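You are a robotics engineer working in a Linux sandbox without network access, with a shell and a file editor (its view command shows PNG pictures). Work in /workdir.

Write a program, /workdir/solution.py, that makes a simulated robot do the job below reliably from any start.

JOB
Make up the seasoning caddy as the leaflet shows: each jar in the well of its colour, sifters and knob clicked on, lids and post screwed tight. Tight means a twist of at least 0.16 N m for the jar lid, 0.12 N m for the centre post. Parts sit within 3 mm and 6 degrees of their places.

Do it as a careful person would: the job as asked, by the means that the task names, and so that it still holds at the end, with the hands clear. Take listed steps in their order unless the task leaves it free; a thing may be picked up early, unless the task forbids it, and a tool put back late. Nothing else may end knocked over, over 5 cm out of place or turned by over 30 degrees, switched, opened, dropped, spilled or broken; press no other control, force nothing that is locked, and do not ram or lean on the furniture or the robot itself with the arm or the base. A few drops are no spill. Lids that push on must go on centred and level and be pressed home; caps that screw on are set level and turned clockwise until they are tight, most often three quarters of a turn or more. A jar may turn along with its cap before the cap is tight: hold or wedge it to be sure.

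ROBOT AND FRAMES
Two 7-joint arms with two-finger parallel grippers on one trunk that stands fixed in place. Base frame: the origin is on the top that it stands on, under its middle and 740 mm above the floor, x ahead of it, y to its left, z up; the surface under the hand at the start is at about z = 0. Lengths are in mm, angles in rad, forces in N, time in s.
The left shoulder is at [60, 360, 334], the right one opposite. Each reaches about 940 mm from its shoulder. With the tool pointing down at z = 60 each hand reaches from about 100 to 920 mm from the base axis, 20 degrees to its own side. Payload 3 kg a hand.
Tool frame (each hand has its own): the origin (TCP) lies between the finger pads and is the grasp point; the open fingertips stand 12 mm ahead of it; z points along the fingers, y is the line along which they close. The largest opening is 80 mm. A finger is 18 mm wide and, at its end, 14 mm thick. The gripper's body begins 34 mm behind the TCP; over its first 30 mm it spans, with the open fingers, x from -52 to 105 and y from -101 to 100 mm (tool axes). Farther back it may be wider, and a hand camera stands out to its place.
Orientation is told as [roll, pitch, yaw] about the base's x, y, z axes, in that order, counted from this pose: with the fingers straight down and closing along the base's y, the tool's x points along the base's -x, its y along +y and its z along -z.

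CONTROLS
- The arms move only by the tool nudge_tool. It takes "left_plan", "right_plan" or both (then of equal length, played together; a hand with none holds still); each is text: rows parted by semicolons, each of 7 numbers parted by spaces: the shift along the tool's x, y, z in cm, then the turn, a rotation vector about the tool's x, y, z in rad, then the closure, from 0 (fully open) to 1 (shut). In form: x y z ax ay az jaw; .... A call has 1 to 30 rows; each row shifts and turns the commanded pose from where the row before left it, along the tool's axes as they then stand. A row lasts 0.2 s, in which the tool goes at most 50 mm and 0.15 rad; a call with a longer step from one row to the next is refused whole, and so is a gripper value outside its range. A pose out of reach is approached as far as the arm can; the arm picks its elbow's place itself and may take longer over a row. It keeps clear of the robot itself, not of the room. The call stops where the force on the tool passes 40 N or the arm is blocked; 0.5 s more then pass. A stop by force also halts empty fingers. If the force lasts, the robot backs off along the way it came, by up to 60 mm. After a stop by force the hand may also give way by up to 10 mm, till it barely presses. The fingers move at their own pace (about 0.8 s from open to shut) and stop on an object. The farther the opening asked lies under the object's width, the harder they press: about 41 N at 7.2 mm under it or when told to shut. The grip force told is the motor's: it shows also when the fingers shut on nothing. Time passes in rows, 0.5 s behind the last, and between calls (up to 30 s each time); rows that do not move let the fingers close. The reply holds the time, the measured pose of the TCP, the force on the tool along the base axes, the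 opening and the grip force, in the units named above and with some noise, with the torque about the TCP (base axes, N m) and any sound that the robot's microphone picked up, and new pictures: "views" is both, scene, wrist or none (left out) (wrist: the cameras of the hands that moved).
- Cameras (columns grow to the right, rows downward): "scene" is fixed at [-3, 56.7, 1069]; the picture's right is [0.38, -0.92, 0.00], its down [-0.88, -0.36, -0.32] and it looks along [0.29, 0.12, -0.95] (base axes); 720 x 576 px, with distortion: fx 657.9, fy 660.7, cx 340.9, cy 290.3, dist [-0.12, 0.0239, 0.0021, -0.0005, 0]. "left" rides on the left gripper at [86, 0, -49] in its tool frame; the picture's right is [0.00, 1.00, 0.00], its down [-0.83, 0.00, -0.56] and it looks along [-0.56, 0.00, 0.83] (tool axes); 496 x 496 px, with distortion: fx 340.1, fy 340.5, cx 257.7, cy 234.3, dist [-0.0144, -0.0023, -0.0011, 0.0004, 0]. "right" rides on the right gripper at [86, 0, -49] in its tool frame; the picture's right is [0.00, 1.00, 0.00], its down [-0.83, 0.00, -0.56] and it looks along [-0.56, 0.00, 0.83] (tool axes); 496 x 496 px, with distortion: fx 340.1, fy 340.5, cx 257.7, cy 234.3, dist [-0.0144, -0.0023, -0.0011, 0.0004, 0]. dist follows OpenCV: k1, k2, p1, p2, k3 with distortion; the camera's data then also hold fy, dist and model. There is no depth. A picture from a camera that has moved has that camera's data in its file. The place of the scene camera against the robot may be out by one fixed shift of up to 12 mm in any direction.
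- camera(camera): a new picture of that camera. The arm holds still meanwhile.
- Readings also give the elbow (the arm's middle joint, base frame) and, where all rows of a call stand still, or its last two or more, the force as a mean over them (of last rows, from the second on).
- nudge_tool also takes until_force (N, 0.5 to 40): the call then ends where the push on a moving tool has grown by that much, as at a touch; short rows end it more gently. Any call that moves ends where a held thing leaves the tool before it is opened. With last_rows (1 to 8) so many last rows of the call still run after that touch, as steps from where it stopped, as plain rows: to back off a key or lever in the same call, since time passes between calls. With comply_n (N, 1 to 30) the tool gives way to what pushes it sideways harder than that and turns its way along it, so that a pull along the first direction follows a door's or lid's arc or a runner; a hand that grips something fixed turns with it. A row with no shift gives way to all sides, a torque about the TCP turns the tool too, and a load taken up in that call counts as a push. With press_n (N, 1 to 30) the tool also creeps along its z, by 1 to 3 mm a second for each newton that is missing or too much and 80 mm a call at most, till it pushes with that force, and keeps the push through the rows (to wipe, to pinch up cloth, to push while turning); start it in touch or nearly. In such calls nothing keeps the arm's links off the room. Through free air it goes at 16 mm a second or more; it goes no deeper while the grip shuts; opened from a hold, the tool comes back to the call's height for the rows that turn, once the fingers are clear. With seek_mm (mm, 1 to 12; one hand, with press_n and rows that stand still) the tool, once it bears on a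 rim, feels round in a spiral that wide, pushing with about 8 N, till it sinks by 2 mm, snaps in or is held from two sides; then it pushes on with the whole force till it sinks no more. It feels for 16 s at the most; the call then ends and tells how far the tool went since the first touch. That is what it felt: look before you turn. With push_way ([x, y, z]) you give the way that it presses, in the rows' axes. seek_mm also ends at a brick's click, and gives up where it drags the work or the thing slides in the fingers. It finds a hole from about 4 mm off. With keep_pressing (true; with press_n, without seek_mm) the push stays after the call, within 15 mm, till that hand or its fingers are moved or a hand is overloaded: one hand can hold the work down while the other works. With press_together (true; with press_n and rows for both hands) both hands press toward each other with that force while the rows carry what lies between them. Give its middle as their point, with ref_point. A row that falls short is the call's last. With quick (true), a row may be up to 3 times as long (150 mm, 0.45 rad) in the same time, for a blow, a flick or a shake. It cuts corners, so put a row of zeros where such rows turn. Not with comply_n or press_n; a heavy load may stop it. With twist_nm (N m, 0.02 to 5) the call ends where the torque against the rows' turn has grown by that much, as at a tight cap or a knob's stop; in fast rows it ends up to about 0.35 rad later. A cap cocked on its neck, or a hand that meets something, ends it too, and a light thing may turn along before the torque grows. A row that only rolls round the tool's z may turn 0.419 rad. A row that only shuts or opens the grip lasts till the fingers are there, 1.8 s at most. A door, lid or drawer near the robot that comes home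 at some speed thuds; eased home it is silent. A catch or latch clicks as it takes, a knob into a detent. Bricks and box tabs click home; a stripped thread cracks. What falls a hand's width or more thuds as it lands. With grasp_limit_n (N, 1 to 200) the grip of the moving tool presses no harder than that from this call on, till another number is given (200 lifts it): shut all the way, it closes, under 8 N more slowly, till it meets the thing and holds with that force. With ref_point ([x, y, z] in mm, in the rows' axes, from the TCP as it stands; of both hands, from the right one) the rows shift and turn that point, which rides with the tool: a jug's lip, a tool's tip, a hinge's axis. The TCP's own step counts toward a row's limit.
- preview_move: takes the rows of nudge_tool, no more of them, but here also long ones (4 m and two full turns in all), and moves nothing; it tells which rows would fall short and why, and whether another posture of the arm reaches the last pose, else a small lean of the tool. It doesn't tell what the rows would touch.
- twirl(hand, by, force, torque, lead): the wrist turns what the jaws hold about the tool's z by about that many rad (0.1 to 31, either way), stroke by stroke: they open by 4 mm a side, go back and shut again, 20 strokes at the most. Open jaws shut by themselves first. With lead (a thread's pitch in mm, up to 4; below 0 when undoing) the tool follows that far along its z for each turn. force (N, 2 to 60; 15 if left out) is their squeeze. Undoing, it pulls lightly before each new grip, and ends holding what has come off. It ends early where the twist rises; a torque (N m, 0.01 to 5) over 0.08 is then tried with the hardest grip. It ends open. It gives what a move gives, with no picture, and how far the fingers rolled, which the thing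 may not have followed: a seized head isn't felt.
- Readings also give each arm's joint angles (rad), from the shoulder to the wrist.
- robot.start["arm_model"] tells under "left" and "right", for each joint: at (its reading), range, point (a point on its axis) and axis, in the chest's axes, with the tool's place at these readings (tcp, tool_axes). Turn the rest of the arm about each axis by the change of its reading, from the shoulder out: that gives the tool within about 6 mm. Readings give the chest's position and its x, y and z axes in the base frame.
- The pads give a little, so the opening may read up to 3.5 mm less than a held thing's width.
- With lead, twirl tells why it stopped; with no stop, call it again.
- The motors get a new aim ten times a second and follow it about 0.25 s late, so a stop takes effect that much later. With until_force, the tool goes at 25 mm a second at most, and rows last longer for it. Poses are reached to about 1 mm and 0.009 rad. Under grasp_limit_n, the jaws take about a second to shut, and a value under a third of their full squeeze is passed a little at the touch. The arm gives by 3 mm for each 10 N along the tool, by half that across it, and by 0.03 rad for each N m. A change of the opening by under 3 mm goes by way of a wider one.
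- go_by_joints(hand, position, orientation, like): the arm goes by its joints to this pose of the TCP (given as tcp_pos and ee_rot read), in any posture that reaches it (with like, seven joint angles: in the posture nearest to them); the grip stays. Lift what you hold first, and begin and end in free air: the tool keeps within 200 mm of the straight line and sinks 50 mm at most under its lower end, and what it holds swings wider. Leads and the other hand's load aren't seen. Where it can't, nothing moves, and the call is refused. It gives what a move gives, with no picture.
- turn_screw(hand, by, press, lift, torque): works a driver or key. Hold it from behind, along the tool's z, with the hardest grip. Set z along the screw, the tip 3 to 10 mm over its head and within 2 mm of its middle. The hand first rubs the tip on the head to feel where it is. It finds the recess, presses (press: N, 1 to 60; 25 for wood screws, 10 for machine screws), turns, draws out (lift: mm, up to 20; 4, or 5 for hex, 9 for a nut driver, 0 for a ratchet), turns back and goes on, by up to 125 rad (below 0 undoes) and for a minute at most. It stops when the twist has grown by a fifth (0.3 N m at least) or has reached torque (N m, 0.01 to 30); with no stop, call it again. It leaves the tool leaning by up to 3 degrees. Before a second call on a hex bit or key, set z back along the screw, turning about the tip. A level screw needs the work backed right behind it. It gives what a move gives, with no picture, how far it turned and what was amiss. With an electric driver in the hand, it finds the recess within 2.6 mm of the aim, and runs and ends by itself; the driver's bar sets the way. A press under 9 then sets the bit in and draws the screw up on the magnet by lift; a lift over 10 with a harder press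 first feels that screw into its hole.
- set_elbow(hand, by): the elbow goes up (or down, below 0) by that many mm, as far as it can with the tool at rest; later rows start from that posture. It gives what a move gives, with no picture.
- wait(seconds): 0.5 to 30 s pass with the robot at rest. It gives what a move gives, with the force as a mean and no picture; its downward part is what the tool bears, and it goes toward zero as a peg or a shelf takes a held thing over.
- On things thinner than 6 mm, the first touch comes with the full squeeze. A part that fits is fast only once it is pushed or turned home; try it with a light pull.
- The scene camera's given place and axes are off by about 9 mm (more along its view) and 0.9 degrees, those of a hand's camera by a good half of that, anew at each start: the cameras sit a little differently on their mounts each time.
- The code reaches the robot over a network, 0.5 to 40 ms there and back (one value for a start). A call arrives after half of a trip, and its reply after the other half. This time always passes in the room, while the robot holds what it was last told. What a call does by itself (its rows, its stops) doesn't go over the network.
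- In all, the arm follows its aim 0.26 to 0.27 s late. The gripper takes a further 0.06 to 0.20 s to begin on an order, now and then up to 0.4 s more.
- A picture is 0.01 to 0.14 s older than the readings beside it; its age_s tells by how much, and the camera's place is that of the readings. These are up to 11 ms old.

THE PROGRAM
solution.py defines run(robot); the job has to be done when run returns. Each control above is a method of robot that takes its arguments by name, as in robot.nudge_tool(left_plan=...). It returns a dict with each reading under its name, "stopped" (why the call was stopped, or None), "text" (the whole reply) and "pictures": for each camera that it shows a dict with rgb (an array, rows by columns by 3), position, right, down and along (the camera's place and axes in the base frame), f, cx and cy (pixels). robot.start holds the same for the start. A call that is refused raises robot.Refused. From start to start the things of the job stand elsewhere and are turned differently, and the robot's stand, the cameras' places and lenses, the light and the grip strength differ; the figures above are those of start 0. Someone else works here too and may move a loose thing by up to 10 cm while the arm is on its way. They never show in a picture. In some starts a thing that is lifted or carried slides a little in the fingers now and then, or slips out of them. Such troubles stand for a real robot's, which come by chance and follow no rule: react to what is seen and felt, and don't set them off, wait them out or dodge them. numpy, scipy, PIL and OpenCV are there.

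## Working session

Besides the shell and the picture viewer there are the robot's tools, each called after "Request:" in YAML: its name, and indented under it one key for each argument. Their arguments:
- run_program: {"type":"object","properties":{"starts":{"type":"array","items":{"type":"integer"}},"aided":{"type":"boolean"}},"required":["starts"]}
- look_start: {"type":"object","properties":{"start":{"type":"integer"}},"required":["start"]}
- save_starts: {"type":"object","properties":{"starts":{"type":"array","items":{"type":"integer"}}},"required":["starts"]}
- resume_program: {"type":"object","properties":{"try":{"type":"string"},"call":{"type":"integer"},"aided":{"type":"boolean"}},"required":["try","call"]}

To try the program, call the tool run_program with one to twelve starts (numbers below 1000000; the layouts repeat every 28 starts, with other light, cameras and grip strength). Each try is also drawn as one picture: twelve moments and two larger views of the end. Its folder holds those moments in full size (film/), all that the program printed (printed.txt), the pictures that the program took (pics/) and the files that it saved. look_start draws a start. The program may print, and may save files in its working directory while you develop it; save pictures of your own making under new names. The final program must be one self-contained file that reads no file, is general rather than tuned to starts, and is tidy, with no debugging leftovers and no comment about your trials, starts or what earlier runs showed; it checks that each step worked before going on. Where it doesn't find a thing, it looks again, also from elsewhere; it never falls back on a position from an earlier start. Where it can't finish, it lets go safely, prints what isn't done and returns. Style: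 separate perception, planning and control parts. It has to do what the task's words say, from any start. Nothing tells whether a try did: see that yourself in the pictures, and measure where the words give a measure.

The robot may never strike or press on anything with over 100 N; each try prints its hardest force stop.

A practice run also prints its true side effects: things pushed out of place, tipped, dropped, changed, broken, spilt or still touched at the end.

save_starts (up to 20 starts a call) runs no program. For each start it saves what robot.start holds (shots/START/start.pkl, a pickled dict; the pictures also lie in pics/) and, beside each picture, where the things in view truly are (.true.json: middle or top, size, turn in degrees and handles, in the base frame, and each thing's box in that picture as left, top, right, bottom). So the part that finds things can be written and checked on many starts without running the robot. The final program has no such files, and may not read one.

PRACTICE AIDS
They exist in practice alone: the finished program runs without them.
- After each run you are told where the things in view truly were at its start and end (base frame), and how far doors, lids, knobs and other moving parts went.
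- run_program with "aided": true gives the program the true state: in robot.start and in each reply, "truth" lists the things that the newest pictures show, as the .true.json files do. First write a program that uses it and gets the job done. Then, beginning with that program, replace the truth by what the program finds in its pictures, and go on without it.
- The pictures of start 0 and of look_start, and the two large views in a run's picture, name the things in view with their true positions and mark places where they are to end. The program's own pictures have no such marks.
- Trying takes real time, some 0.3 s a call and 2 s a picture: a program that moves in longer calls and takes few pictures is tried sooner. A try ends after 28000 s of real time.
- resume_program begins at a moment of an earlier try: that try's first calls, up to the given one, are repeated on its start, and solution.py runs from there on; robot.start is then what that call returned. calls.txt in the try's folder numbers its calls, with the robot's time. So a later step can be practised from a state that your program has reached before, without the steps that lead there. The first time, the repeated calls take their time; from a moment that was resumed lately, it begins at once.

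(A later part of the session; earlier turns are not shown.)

```bash
cd /workdir; cat src/s5_rig.py src/s7_job.py
```

```text
# ======================================================================================================
# Control: the robot's calls
# ======================================================================================================

class Refusal(Trouble):
    """The robot turned a call down; nothing has moved."""


class Rig:
    """The robot's controls, with its latest readings."""

    def __init__(self, robot):
        self.robot, self.state = robot, robot.start
        self.jaw = {hand: min(max(1 - self.opening(hand) / 80, 0), 1) for hand in HANDS}
        self.sounds = []

    def tool(self, hand):
        return pose_from_reading(self.state[hand + "_tcp_pos"], self.state[hand + "_ee_rot"])

    def joints(self, hand):
        return np.array(self.state[hand + "_joint angles"])

    def opening(self, hand):
        return self.state[hand + "_opening"]

    def torque(self, hand):
        """The twist that works against a clockwise turn of the hand, seen from above."""
        return max(self.state[hand + "_torque"][2], 0.0)

    def holds(self, hand):
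        """Whether there is anything between the shut fingers."""
        return self.jaw[hand] == 1 and self.opening(hand) > 8

    def grips(self, hand, kind):
        """Whether the shut fingers are as far apart as a part of this kind is wide."""
        return self.holds(hand) and abs(self.opening(hand) - WIDTH[kind]) < 3.5

    def distance(self, hand, tool):
        """How far the tool is from a pose; a turn counts as it shows 50 mm from the TCP."""
        return max(length((self.tool(hand) - tool)[:3, 3]), 50 * angle_between(self.tool(hand), tool))

    def balls(self, hand):
        """Balls that fill an arm, its hand and its fingers."""
        return np.concatenate([ARMS[hand].balls(self.joints(hand))[0],
                               carry_balls(self.tool(hand), hand_balls(self.opening(hand)))])

    def _call(self, control, **arguments):
        try:
            reply = getattr(self.robot, control)(**arguments)
        except self.robot.Refused as refusal:
            raise Refusal(f"{control} was refused: {refusal}") from None
        if "left_tcp_pos" in reply:
            self.state = reply
        if reply.get("heard"):
            self.sounds.append(str(reply["heard"]))
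        return reply

    def picture(self, hand):
        return self._call("camera", camera=hand)["pictures"][hand]

    def wait(self):
        self._call("wait", seconds=1.0)

    def glide(self, hand, joints, tool=None):
        """Goes by the joints to a posture, or to a tool pose in the posture nearest to it."""
        tool = ARMS[hand].tool(joints) if tool is None else tool
        reply = self._call("go_by_joints", hand=hand, position=tool[:3, 3].tolist(),
                           orientation=angles_of(tool).tolist(), like=np.asarray(joints).tolist())
        if reply["stopped"] or self.distance(hand, tool) > 6:
            raise Trouble(f"the {hand} arm did not arrive: {reply['stopped']}")

    def trim(self, hand, tool, within=0.6):
        """Goes a short way to a tool pose; by the joints, which is the more exact, if the robot will."""
        try:
            for _ in range(2):
                if self.distance(hand, tool) > within:
                    self.glide(hand, self.joints(hand), tool)
        except Refusal:
            if self.sweep(hand, [(tool, 3)], until_force=8):
                raise Trouble(f"the {hand} hand met something") from None

    def nudge(self, hand, steps, **options):
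        """Plays steps (poses relative to the tool), in as few calls as may be; tells why, if one was stopped."""
        rows = [" ".join(f"{number:.5f}" for number in (*(untwist(step) / [10, 10, 10, 1, 1, 1]), self.jaw[hand]))
                for step in steps]
        for first in range(0, len(rows), 30):
            reply = self._call("nudge_tool", **{hand + "_plan": "; ".join(rows[first:first + 30])}, **options)
            if reply["stopped"]:
                return str(reply["stopped"])
        return ""

    def sweep(self, hand, legs, **options):
        """Goes straight from pose to pose; each comes with its pace in mm per row."""
        here, steps = self.tool(hand), []
        for goal, pace in legs:
            change = untwist(inverse(here) @ goal)
            rows = int(max(length(change[:3]) / pace, length(change[3:]) / min(pace / 100, 0.14))) + 1
            between = twist(np.linspace(0, 1, rows + 1)[:, None] * change)
            here, steps = goal, steps + list(inverse(between[:-1]) @ between[1:])
        stopped = self.nudge(hand, steps, **options)
        if not stopped and self.distance(hand, here) > 10:
            raise Trouble(f"the {hand} arm fell short of its aim")
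        return stopped

    def slide(self, hand, offset, pace=12.0, **options):
        """Shifts the tool by an offset given in base axes."""
        return self.sweep(hand, [(shift(offset) @ self.tool(hand), pace)], **options)

    def turn(self, hand, centre, angle, pace, **options):
        """Turns the tool about the upright line through a point, by `pace` rad per row."""
        rows, tool = int(abs(angle) / pace - 1e-6) + 1, self.tool(hand)
        return self.nudge(hand, [inverse(tool) @ about(centre, rot_z(angle / rows)) @ tool] * rows, **options)

    def roll(self, hand, angle):
        """Turns the tool briskly about its own axis."""
        rows = int(abs(angle) / 0.38) + 1
        self.nudge(hand, [rot_z(angle / rows)] * rows)

    def press(self, hand, force, **options):
        """Pushes straight down with a force."""
        self.nudge(hand, [np.eye(4)] * 3, press_n=force, push_way=(-self.tool(hand)[2, :3]).tolist(), **options)

    def set_opening(self, hand, opening):
        jaw = min(max(1 - opening / 80, 0), 1)
        if jaw != self.jaw[hand] or opening and abs(self.opening(hand) - opening) > 3:
            self.jaw[hand] = jaw
            self.nudge(hand, [np.eye(4)])


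# ======================================================================================================
# The job
# ======================================================================================================

STEPS = ("jar", "sifter", "lid", "post", "knob")        # the leaflet's order
PATIENCE = 15                                           # setbacks that one of these steps may have


class Job(Fitter):
    """Makes up the caddy, and recovers from what goes wrong on the way."""

    def __init__(self, robot):
        super().__init__(robot)
        self.last_seen = {}         # where a part of some name went missing

    def carry_out(self, move):
        self.pick(move.part, move.pick)
        if move.seat:
            self.mount(move.seat, move.puts)
        elif move.puts:
            self.set_down(move.puts)
        else:
            self.turn_over()
            self.set_down()

    def advance(self, kind):
        """Makes one move towards filling the seats for a kind of part."""
        scene, planner = self.scene, self.planner
        seats = scene.open_seats(kind)
        if scene.slack_parts():
            return self.tighten(scene.slack_parts()[0])
        puts = {key: holds for key in product(HANDS, seats) if (holds := planner.seat_holds(*key))}
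        in_reach = {seat for _, seat in puts}
        last_handle = kind == "lid" and len(in_reach) == 1 and (len(seats) > 1 or not planner.middle_in_reach())
        if last_handle and (turn := planner.caddy_move(seats)):
            return self.move_caddy(*turn)
        for name in {seat.name for seat in in_reach}:
            if not scene.loose(name) or name in self.last_seen:
                return self.search(name, self.last_seen.pop(name, None))
        if move := planner.next_move(puts):
            return self.carry_out(move)
        if len(in_reach) < len(seats) and (turn := planner.caddy_move([s for s in seats if s not in in_reach])):
            return self.move_caddy(*turn)
        for part in (part for seat in in_reach for part in scene.loose(seat.name)):
            if hold := planner.shove(part):
                return self.search(part.name, self.shove(part, hold))
        raise Trouble(f"no {kind} can be brought to its place")

    def recover(self, trouble):
        """Frees the hands after a setback, and looks for what has gone missing."""
        if self.load:
            hand, part = self.load.hand, self.load.part
            self.rig.wait()
            try:
                self.check_load()
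                self.set_down()
            except Dropped as drop:
                self.last_seen[part.name], self.load = drop.spot, None
                self.rig.set_opening(hand, OPENING[part.kind])
        if isinstance(trouble, Missing):
            part = trouble.part
            if self.scene.caddy in part.stack():
                self.find_caddy_again(108)
            else:
                self.scene.parts.remove(part)
                self.last_seen[part.name] = part.middle

    def fit_all(self, kind):
        setbacks, trouble = 0, None
        for _ in range(40):
            try:
                if trouble:
                    self.recover(trouble)
                    trouble = None
                if not self.scene.open_seats(kind) and not self.scene.slack_parts():
                    return
                self.advance(kind)
            except Trouble as setback:
                print(f"Setback: {setback}")
                setbacks, trouble = setbacks + 1, trouble or setback
                if setbacks > PATIENCE:
                    break
        raise Trouble(f"the {kind} step was given up")

    def withdraw(self):
        """Puts down what is held and takes both hands clear."""
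        for action in [self.set_down] * bool(self.load) + [partial(self.park, hand) for hand in HANDS]:
            try:
                action()
            except Trouble as trouble:
                print(f"While withdrawing: {trouble}")

    def report(self):
        mounted = [part.name for part in self.scene.parts if part.base and not part.slack]
        undone = [f"{NEEDED[name] - mounted.count(name)} x {name}" for name in SEARCH_ORDER
                  if mounted.count(name) < NEEDED[name]]
        print("Not fitted: " + ", ".join(undone) if undone else "The caddy is made up.")


def run(robot):
    job = Job(robot)
    try:
        job.survey()
        for kind in STEPS:
            job.fit_all(kind)
    except Trouble as trouble:
        print(f"Stopped: {trouble}")
    finally:
        job.withdraw()
        job.report()
```

```bash
cd /workdir; cat src/s6_skills.py
```

```text
# ======================================================================================================
# Control: travelling and looking
# ======================================================================================================

CRUISE, BLIND_CRUISE = 120.0, 300.0         # how high the hand and its load travel, after and before the survey
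SEARCH_ORDER = [colour + " jar" for colour in COLOURS] + ["post", "knob", "lid", "sifter"]


class Missing(Trouble):
    """A part is not where it was believed to be."""

    def __init__(self, part):
        super().__init__(f"the {part.name} is not where it was")
        self.part = part


class Dropped(Trouble):
    """A part has left the fingers about this place."""

    def __init__(self, part, spot):
        super().__init__(f"the {part.name} slipped out of the fingers")
        self.spot = spot


@dataclass(eq=False)
class Load:
    """A part in a hand; poses are in the tool frame."""
    hand: str
    part: Part
    pose: np.ndarray
    looks_like: np.ndarray      # its pose as the hand's camera made it out
    last_felt: np.ndarray       # where (base frame) the fingers last felt it
    sag: float = 0.0            # how much lower it may hang than it seems to

    @property
    def grasp(self):
        tool = inverse(self.pose)
        return Grasp(tool[2, 3], np.arctan2(-tool[0, 2], -tool[2, 2]), tool[0, 3])

    def balls(self):
        return carry_balls(self.pose, self.part.shape.balls)


class Scout:
    """Moves the arms through the room, one at a time, and finds things with their cameras."""

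    def __init__(self, robot):
        self.rig, self.rng = Rig(robot), np.random.default_rng(0)
        self.scene = Scene(np.concatenate([self.rig.balls(hand) for hand in HANDS]), self.rng)
        self.planner = Planner(self.scene, self.rig.joints)
        pictures = robot.start["pictures"]
        self.cameras = {hand: Camera(inverse(self.rig.tool(hand)) @ given_pose(pictures[hand])) for hand in HANDS}
        self.survey_views = [self.view(hand, pictures[hand]) for hand in HANDS]
        self.cruise, self.parked, self.load = BLIND_CRUISE, set(), None

    def view(self, hand, picture=None):
        """A picture of a hand's camera, with what the robot itself and the leaflets hide in it."""
        view = View(picture or self.rig.picture(hand), self.cameras[hand], self.rig.tool(hand))
        fingers = self.rig.balls(hand)[-2 * len(FINGER_BALLS):] + [0, 0, 0, 2]
        links = ARMS[hand].balls(self.rig.joints(hand))[0][LINK_OF_BALL < 4]
        view.fixed_depth = view.depth_with(np.concatenate([
            fingers, links, self.rig.balls(other_hand(hand)), balls_at(STAND[::3], 10),
            balls_at(self.scene.leaflets, 8)]))
        return view

    def check_load(self):
        load = self.load
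        here = self.rig.tool(load.hand)[:3, 3]
        if not self.rig.holds(load.hand):
            raise Dropped(load.part, (load.last_felt + here) / 2)
        load.last_felt = here

    def travel(self, hand, goals):
        """Takes an arm to the first of these postures that it finds a way to; returns that one's index."""
        self.parked.discard(hand)
        load = self.load if self.load and self.load.hand == hand else None
        room, refused = self.planner.room(hand, other_joints=self.rig.joints(other_hand(hand))), []
        for index, goal in [*enumerate(goals[:4])] * 2:
            way = Route(room, self.rig.joints(hand), goal, self.rig.opening(hand), load and load.balls(),
                        self.cruise, refused, self.rng).find()
            for joints in way:
                try:
                    self.rig.glide(hand, joints)
                except Refusal:
                    refused.append(joints)
                    break
                if load:
                    self.check_load()
                if joints is way[-1]:
                    return index
        self.planner.barred[hand] += list(goals[:4])
        raise Trouble(f"there is no way for the {hand} arm")

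    def park(self, hand):
        if hand not in self.parked:
            self.travel(hand, plan_rest(Room(hand, self.scene.points(), self.scene.walls, None)))
            self.parked.add(hand)
            self.planner.rest[hand] = self.rig.joints(hand)

    def go(self, hand, goals):
        self.park(other_hand(hand))
        return self.travel(hand, goals)

    def look(self, target, distances, hands=HANDS, unlike=(), **manner):
        """A view of a place from the first distance that allows one, unlike the given views; or None."""
        eyes = [view.pose[:3, 3] for view in unlike]
        for distance in distances:
            plans = {hand: plan_look(self.planner.room(hand), self.cameras[hand].mount, np.asarray(target, float),
                                     distance, self.rig.joints(hand), self.rig.opening(hand), eyes, **manner)
                     for hand in hands}
            for hand in sorted(filter(plans.get, hands), key=lambda h: plans[h][0][0] + (h in self.parked)):
                try:
                    self.go(hand, [joints for _, joints in plans[hand]])
                    return self.view(hand)
                except Trouble:
                    continue
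        return None

    def look_around(self, target, distances, count, hands=HANDS):
        """Views of a place from several sides."""
        views = []
        for _ in range(count):
            views += filter(None, [self.look(target, distances, hands, views)])
        return views

    def scan(self, rows, distance, first_y):
        """Views of the whole table from above; each hand works outwards as far as it sees the table go on."""
        views = []
        for hand, side in zip(HANDS, (1, -1)):
            for step in range(5):
                y = first_y + side * 250 * (step + (side > 0))
                _, left, right = self.scene.table.extent()
                if step and not right + 100 < y < left - 30:
                    break
                for x in rows[::(-1) ** step]:
                    views += filter(None, [self.look([x, y, 0], [distance], [hand], floor=self.cruise, steep=2.5)])
                self.scene.map_table(self.survey_views + views)
        self.survey_views += views
        return views

    def survey(self):
        """Maps the table, finds the parts and learns how the cameras sit."""
        for hand, side in (("right", -1), ("left", 1)):
            self.park(other_hand(hand))
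            tools = shift([360, side * 330, 430]) @ rot_z(side * np.array([1.2, 1.0, 1.4])) @ TOOL_DOWN
            costs, postures = self.planner.room(hand).best_postures(tools)
            self.go(hand, postures[np.isfinite(costs)])
            self.survey_views.append(self.view(hand))
            self.scene.map_table(self.survey_views)
        self.scan((450, 170), 470, 0)
        views = self.survey_views
        align_cameras(views, list(self.cameras.values()))
        self.scene.map_table(views)
        self.scene.map_leaflets(views)
        if not self.scene.find_caddy(views) and not self.scene.find_caddy(self.scan((310,), 400, -125)):
            raise Trouble("the caddy is nowhere to be seen")
        for name in SEARCH_ORDER:
            self.scene.find(name, views)
        self.scene.map_clutter(views)
        self.cruise = CRUISE
        self.parked.clear()
        self.scene.calibrate(views + self.close_views("right") + self.close_views("left"), list(self.cameras.values()))
        self.park("right")

    def close_views(self, hand):
        """Views from all round the caddy and a small part, which tell how a hand's camera sits."""
        views = self.look_around(self.scene.caddy.middle, (220, 300, 400), 3, [hand])
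        small = [part for part in self.scene.parts if part.stands and part.kind in ("sifter", "lid")]
        for part in sorted(small, key=lambda part: abs(length((part.middle - SHOULDER[hand])[:2]) - 480))[:1]:
            views += self.look_around(part.middle, (160, 220), 3, [hand])
        return views

    def search(self, name, around):
        """Looks for a lacking part near a place, from more and more sides, then all over the table."""
        if around is not None:
            views = []
            for distances in ((220, 300, 380), (220, 300, 380), (320, 400), (420, 500)):
                views += filter(None, [self.look([*around[:2], 20], distances, unlike=views)])
                if len(views) > 1 and self.scene.find(name, views, around, 60 * len(views)):
                    return
        for rows, first_y in (((330, 90), -125), ((540, 250), -60)):
            if self.scene.find(name, self.scan(rows, 400, first_y)):
                return
        raise Trouble(f"a {name} is nowhere to be seen")

    def find_caddy_again(self, reach):
        for distances in ((260, 340, 420), (400, 480)):
            views = self.look_around(self.scene.caddy.middle, distances, 2)
            if views and self.scene.refind_caddy(views, reach):
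                return
        raise Trouble("the caddy is not where it was")


# ======================================================================================================
# Control: handling the parts
# ======================================================================================================

class Fit(NamedTuple):
    """How a kind of part goes on.  Heights count from its final place."""
    entry: float                # where it meets what it goes on
    push: float                 # the force that it gets
    rest: float = 0.0           # where a threaded part rests before it is turned
    pitch: float = 0.0
    twist: float = 0.0          # the torque (N m) that it gets


FITS = {"jar": Fit(18.0, 6), "sifter": Fit(6.5, 14), "knob": Fit(11.0, 16),
        "lid": Fit(18.6, 5, rest=5.0, pitch=4.0, twist=0.38), "post": Fit(12.0, 5, rest=3.0, pitch=1.0, twist=0.27)}


class Fitter(Scout):
    """Picks parts up and fits them."""

    def reach_for(self, part, hold, shut=False):
        """Brings the open fingers round a part, or the shut ones to it; returns its pose, turned to suit the grasp."""
        hand, top = hold.hand, self.scene.pile(part)[-1]
        before, stood = top.pose, part.stands
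        self.rig.set_opening(hand, 0 if shut else OPENING[part.kind])
        self.go(hand, [hold.approach])
        if not self.scene.confirm(top, self.view(hand)):
            raise Missing(part)
        motion = top.pose @ inverse(before)
        tool = clear_of_floor(motion @ hold.tool, part)
        if angle_between(tool, hold.tool) > 0.13 or length((tool - hold.tool)[:3, 3]) > 12 or stood > part.stands:
            raise Trouble(f"the {part.name} lies otherwise than it seemed from afar")
        legs = [(tool @ shift(-UP * back), pace) for back, pace in ((APPROACH - 8, 4), (6, 5), (0, 2))]
        try:
            if not self.rig.sweep(hand, legs, until_force=5):
                self.rig.trim(hand, tool, 1.0)
            elif self.rig.distance(hand, tool) < 3:
                self.rig.trim(hand, self.rig.tool(hand) @ shift(-1.5 * UP))
            else:
                raise Trouble(f"the fingers met something on their way to the {part.name}")
        except Trouble:
            part.sights = []
            self.planner.barred[hand].append(hold.joints)
            self.rig.sweep(hand, [(tool @ shift(-UP * APPROACH), 8)])
            raise
        return motion @ hold.pose

    def grip(self, hand, part):
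        self.rig.set_opening(hand, 0)
        if not self.rig.grips(hand, part.kind):
            self.let_go(hand, part.kind)
            raise Missing(part)

    def let_go(self, hand, kind):
        self.rig.set_opening(hand, OPENING[kind])
        self.rig.slide(hand, -APPROACH * self.rig.tool(hand)[:3, 2])

    def take_up(self, hand, part, pose):
        """Notes a gripped part as the load: the pads have squared it up and centred it between them."""
        tool = self.rig.tool(hand)
        pose = inverse(tool) @ pose
        pose = turned_onto(pose[:3, 1], np.array([0, 1, 0])) @ pose
        pose[1, 3] = 0
        self.scene.parts = [other for other in self.scene.parts if other is not part]
        self.load = Load(hand, part, pose, held_pose(part.name, pose, self.view(hand), tool), tool[:3, 3])

    def pick(self, part, hold):
        pose = self.reach_for(part, hold)
        self.grip(hold.hand, part)
        self.take_up(hold.hand, part, pose)
        for offset in hold.exit:
            self.rig.slide(hold.hand, offset)
        self.check_load()

    def view_past_load(self):
        """A view from the loaded hand; it also shows whether the load has slid in the fingers."""
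        load = self.load
        self.check_load()
        view, tool = self.view(load.hand), self.rig.tool(load.hand)
        seen = held_pose(load.part.name, load.looks_like, view, tool)
        slide = seen @ inverse(load.looks_like)
        cloud = place(load.pose, load.part.shape.cloud)
        if length(place(slide, cloud) - cloud).max() > 1.5:
            load.pose, load.looks_like = slide @ load.pose, seen
        view.fixed_depth = view.depth_with(carry_balls(tool, load.balls()))
        return view

    def load_offset(self, pose):
        """From a pose to where the load is."""
        return (self.rig.tool(self.load.hand) @ self.load.pose - pose)[:3, 3]

    def lower(self, pose, entry, force):
        """Lowers the load till it bears with a force, gently from `entry` above a pose on."""
        load = self.load
        tool, early = pose @ inverse(load.pose), 22 if load.part.shape.height > 50 else 8
        self.rig.trim(load.hand, shift(UP * (entry + early + load.sag)) @ tool)
        near, beyond = (shift(UP * height) @ tool for height in (entry + 3, -9))
        self.rig.sweep(load.hand, [(near, 4), (beyond, max(1.2, (entry + 12) / 16))], until_force=force)
        self.check_load()

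    def leave_load(self, pose, base=None):
        part, self.load = self.load.part, None
        part.pose, part.base, part.sights = pose, base, []
        self.scene.parts.append(part)

    def set_down(self, holds=()):
        """Stands the load on a free spot of the table."""
        load = self.load
        holds = holds or sorted(self.planner.table_holds(load.hand, load.part, [load.grasp]), key=lambda h: h.cost)
        if not holds:
            raise Trouble(f"there is no room to put the {load.part.name} down")
        pose = holds[self.go(load.hand, [hold.hover for hold in holds])].pose
        self.view_past_load()
        self.lower(pose, 4, 4)
        height = self.load_offset(pose)[2]
        if height > load.sag + 7:
            load.sag = height
            self.scene.clutter = np.r_[self.scene.clutter, place(pose, grid([-20, 20], [-20, 20], [10]))]
            self.rig.slide(load.hand, HOVER * UP)
            raise Trouble(f"the {load.part.name} met something above the table")
        self.leave_load(at_rest(Part(load.part.name, pose)))
        self.let_go(load.hand, load.part.kind)

    def shove(self, part, hold):
        """Pushes a part over the table with the shut fingers; returns about where it has gone."""
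        hand, rig = hold.hand, self.rig
        self.reach_for(part, hold, shut=True)
        rig.slide(hand, hold.exit[0], 5, until_force=12)
        spot = part.middle + 0.8 * (rig.tool(hand) - hold.tool)[:3, 3]
        self.scene.parts.remove(part)
        self.let_go(hand, part.kind)
        return spot

    def turn_over(self):
        """Hands a load that is held by its foot over to the other hand."""
        load = self.load
        giver, taker, part = load.hand, other_hand(load.hand), load.part
        giving, taking = self.planner.handover(giver, part.name, inverse(load.pose))
        self.go(giver, [giving])
        self.rig.set_opening(taker, OPENING[part.kind])
        self.travel(taker, [taking])
        self.view_past_load()
        pose = self.rig.tool(giver) @ load.pose @ rot_z(np.pi / 2)
        tool = pose @ grasps_of(part.name, "fitting")[0].tool
        if not self.rig.sweep(taker, [(tool @ shift(-UP * 50), 5), (tool, 4)], until_force=5):
            self.rig.set_opening(taker, 0)
        if not self.rig.grips(taker, part.kind):
            self.let_go(taker, part.kind)
            raise Trouble(f"the {taker} hand could not take the {part.name}")
        self.let_go(giver, part.kind)
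        self.take_up(taker, part, pose)

    def sight_seat(self, seat):
        """Checks the seat's place, and the load's, from above the seat."""
        view, scene = self.view_past_load(), self.scene
        if not scene.confirm(seat.base, view):
            if not scene.refind_caddy([view], 12):
                raise Missing(seat.base)
            scene.confirm(seat.base, view)

    def insert(self, pose):
        """Pushes the load into a pose, feeling for the way in if it bears on a rim.  Returns its pose, if it is in."""
        hand, fit = self.load.hand, FITS[self.load.part.kind]
        clicks = self.load.part.kind in ("sifter", "knob")

        def is_in():
            clicked = any("snap" in sound for sound in self.rig.sounds)
            return clicks and clicked or self.load_offset(pose)[2] < (1.5 if clicks else 3.5)

        self.rig.sounds.clear()
        self.lower(pose, fit.entry - fit.rest, fit.push)
        if is_in():
            return pose
        self.rig.press(hand, max(fit.push, 10), seek_mm=4)
        self.check_load()
        return shift(self.load_offset(pose) * [1, 1, 0]) @ pose if is_in() else None

    def mount(self, seat, holds):
        """Brings the load to its seat, fits it there and lets go."""
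        hand, part, fit = self.load.hand, self.load.part, FITS[self.load.part.kind]
        offsets = [inverse(seat.pose) @ hold.pose @ shift(UP * fit.rest) for hold in holds]
        chosen = self.go(hand, [hold.hover for hold in holds])
        for _ in range(2):
            self.sight_seat(seat)
            aim = seat.pose @ offsets[chosen]
            tool = aim @ inverse(self.load.pose)
            if lean(inverse(holds[chosen].tool) @ tool) > 0.12 or not self.rig.grips(hand, part.kind):
                raise Trouble(f"the {part.name} has shifted in the fingers")
            pose = self.insert(aim)
            if pose is not None:
                self.leave_load(pose, seat.base)
                part.turned, part.slack = 0.0, fit.pitch > 0
                return self.screw(hand, part) if part.slack else self.let_go(hand, part.kind)
            self.rig.slide(hand, UP * max(HOVER - fit.rest - self.load_offset(aim)[2], 10), 6)
        raise Trouble(f"the {part.name} does not go on")

    def grip_anew(self, hand, part, way):
        """Opens the fingers, turns as far as can be about a part on its thread, and grips it again."""
        angle, (_, tilt, yaw) = way * self.planner.free_turn(hand, part, way), angles_of(self.rig.tool(hand))
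        grasp = min(grasps_of(part.name, "fitting"), key=lambda grasp: abs(grasp.tilt - tilt))
        self.rig.set_opening(hand, OPENING[part.kind] + 5)
        if grasp.tilt:
            self.rig.turn(hand, part.middle, angle, 0.12)
        else:
            self.rig.roll(hand, -angle)
        self.rig.trim(hand, shift(part.pose[:3, 3]) @ rot_z(yaw + angle) @ grasp.tool, 0.8)
        self.rig.set_opening(hand, 0)
        if not self.rig.grips(hand, part.kind):
            raise Missing(part)

    def stroke(self, hand, part, angle, pace, limit=None):
        """Turns a part on its thread by up to an angle, clockwise if below 0.  Tells whether the twist met a limit."""
        way, fit, rig = np.sign(angle), FITS[part.kind], self.rig
        if self.planner.free_turn(hand, part, way) < min(abs(angle), 0.5):
            self.grip_anew(hand, part, -way)
        angle, before = way * min(abs(angle), self.planner.free_turn(hand, part, way)), rig.tool(hand)
        options = {"twist_nm": max(limit - rig.torque(hand), 0.1), "press_n": 4} if limit else {}
        stop = rig.turn(hand, part.middle, angle, pace, **options) if abs(angle) > 0.15 else "no room"
        made = -way * angle_between(before, rig.tool(hand))
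        sunk = np.clip(np.array([part.turned, part.turned + made]) * fit.pitch / TURN, 0, fit.rest)
        part.pose, part.turned = shift(UP * (sunk[0] - sunk[1])) @ part.pose, part.turned + made
        if "torque" in stop or limit and rig.torque(hand) > limit:
            return True
        if stop or abs(made) < 0.1:
            self.planner.barred[hand].append(rig.joints(hand))
            raise Trouble(f"the {hand} hand cannot turn the {part.name} on from there")
        return False

    def screw(self, hand, part):
        """Turns a gripped part clockwise, briskly at first and slowly at the end, till it is tight; then lets go."""
        fit, resisted = FITS[part.kind], False
        full = fit.rest / fit.pitch * TURN
        try:
            while part.slack and part.turned < 2 * full:
                if not resisted and part.turned < full - 1.4:
                    resisted = self.stroke(hand, part, part.turned - full + 1, 0.1, 0.6 * fit.twist)
                elif not self.stroke(hand, part, -0.45, 0.015, fit.twist):
                    resisted = False
                elif part.turned > 0.8 * full:
                    part.slack = False
                else:
                    break
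            if part.slack:
                self.take_off(hand, part)
                raise Trouble(f"the {part.name} did not sit right on its thread")
        finally:
            if not self.load:
                self.let_go(hand, part.kind)

    def take_off(self, hand, part):
        """Unscrews a gripped part and lifts it; it is the load again if it has come free."""
        part.turned = min(part.turned, 1.2 * FITS[part.kind].rest / FITS[part.kind].pitch * TURN)
        while part.turned > -0.8:
            self.stroke(hand, part, max(part.turned, 0) + 1.2, 0.1)
        tool = self.rig.tool(hand)
        if self.rig.slide(hand, HOVER * UP, 3, until_force=6):
            self.rig.sweep(hand, [(tool, 3)], until_force=8)
        else:
            part.base, part.slack = None, False
            self.take_up(hand, part, shift(HOVER * UP + part.pose[:3, 3]) @ rot_z(angles_of(tool)[2]))

    def tighten(self, part):
        """Takes hold of a part that was left slack on its thread, and screws it on."""
        hold = cheapest([hold for hand in HANDS for hold in self.planner.picks(hand, part, "fitting", part.stack())])
        if not hold:
            raise Trouble(f"the slack {part.name} is out of reach")
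        self.reach_for(part, hold)
        self.grip(hold.hand, part)
        self.screw(hold.hand, part)

    def move_caddy(self, jar, hold, motions):
        """Drags the caddy over the table by a jar in its well."""
        hand = hold.hand
        self.reach_for(jar, hold)
        self.grip(hand, jar)
        start = self.rig.tool(hand)
        tools = np.concatenate([[start], shift(2 * UP) @ motions @ start])
        try:
            self.rig.sweep(hand, [(tool, 10.5) for tool in tools[1:]])
        finally:
            moved = self.rig.tool(hand) @ inverse(start) @ self.scene.caddy.pose
            yaw = np.arctan2(moved[1, 0], moved[0, 0])
            self.scene.move(self.scene.caddy, shift(moved[:3, 3] * [1, 1, 0]) @ rot_z(yaw))
            self.let_go(hand, "jar")
        self.find_caddy_again(24)
```

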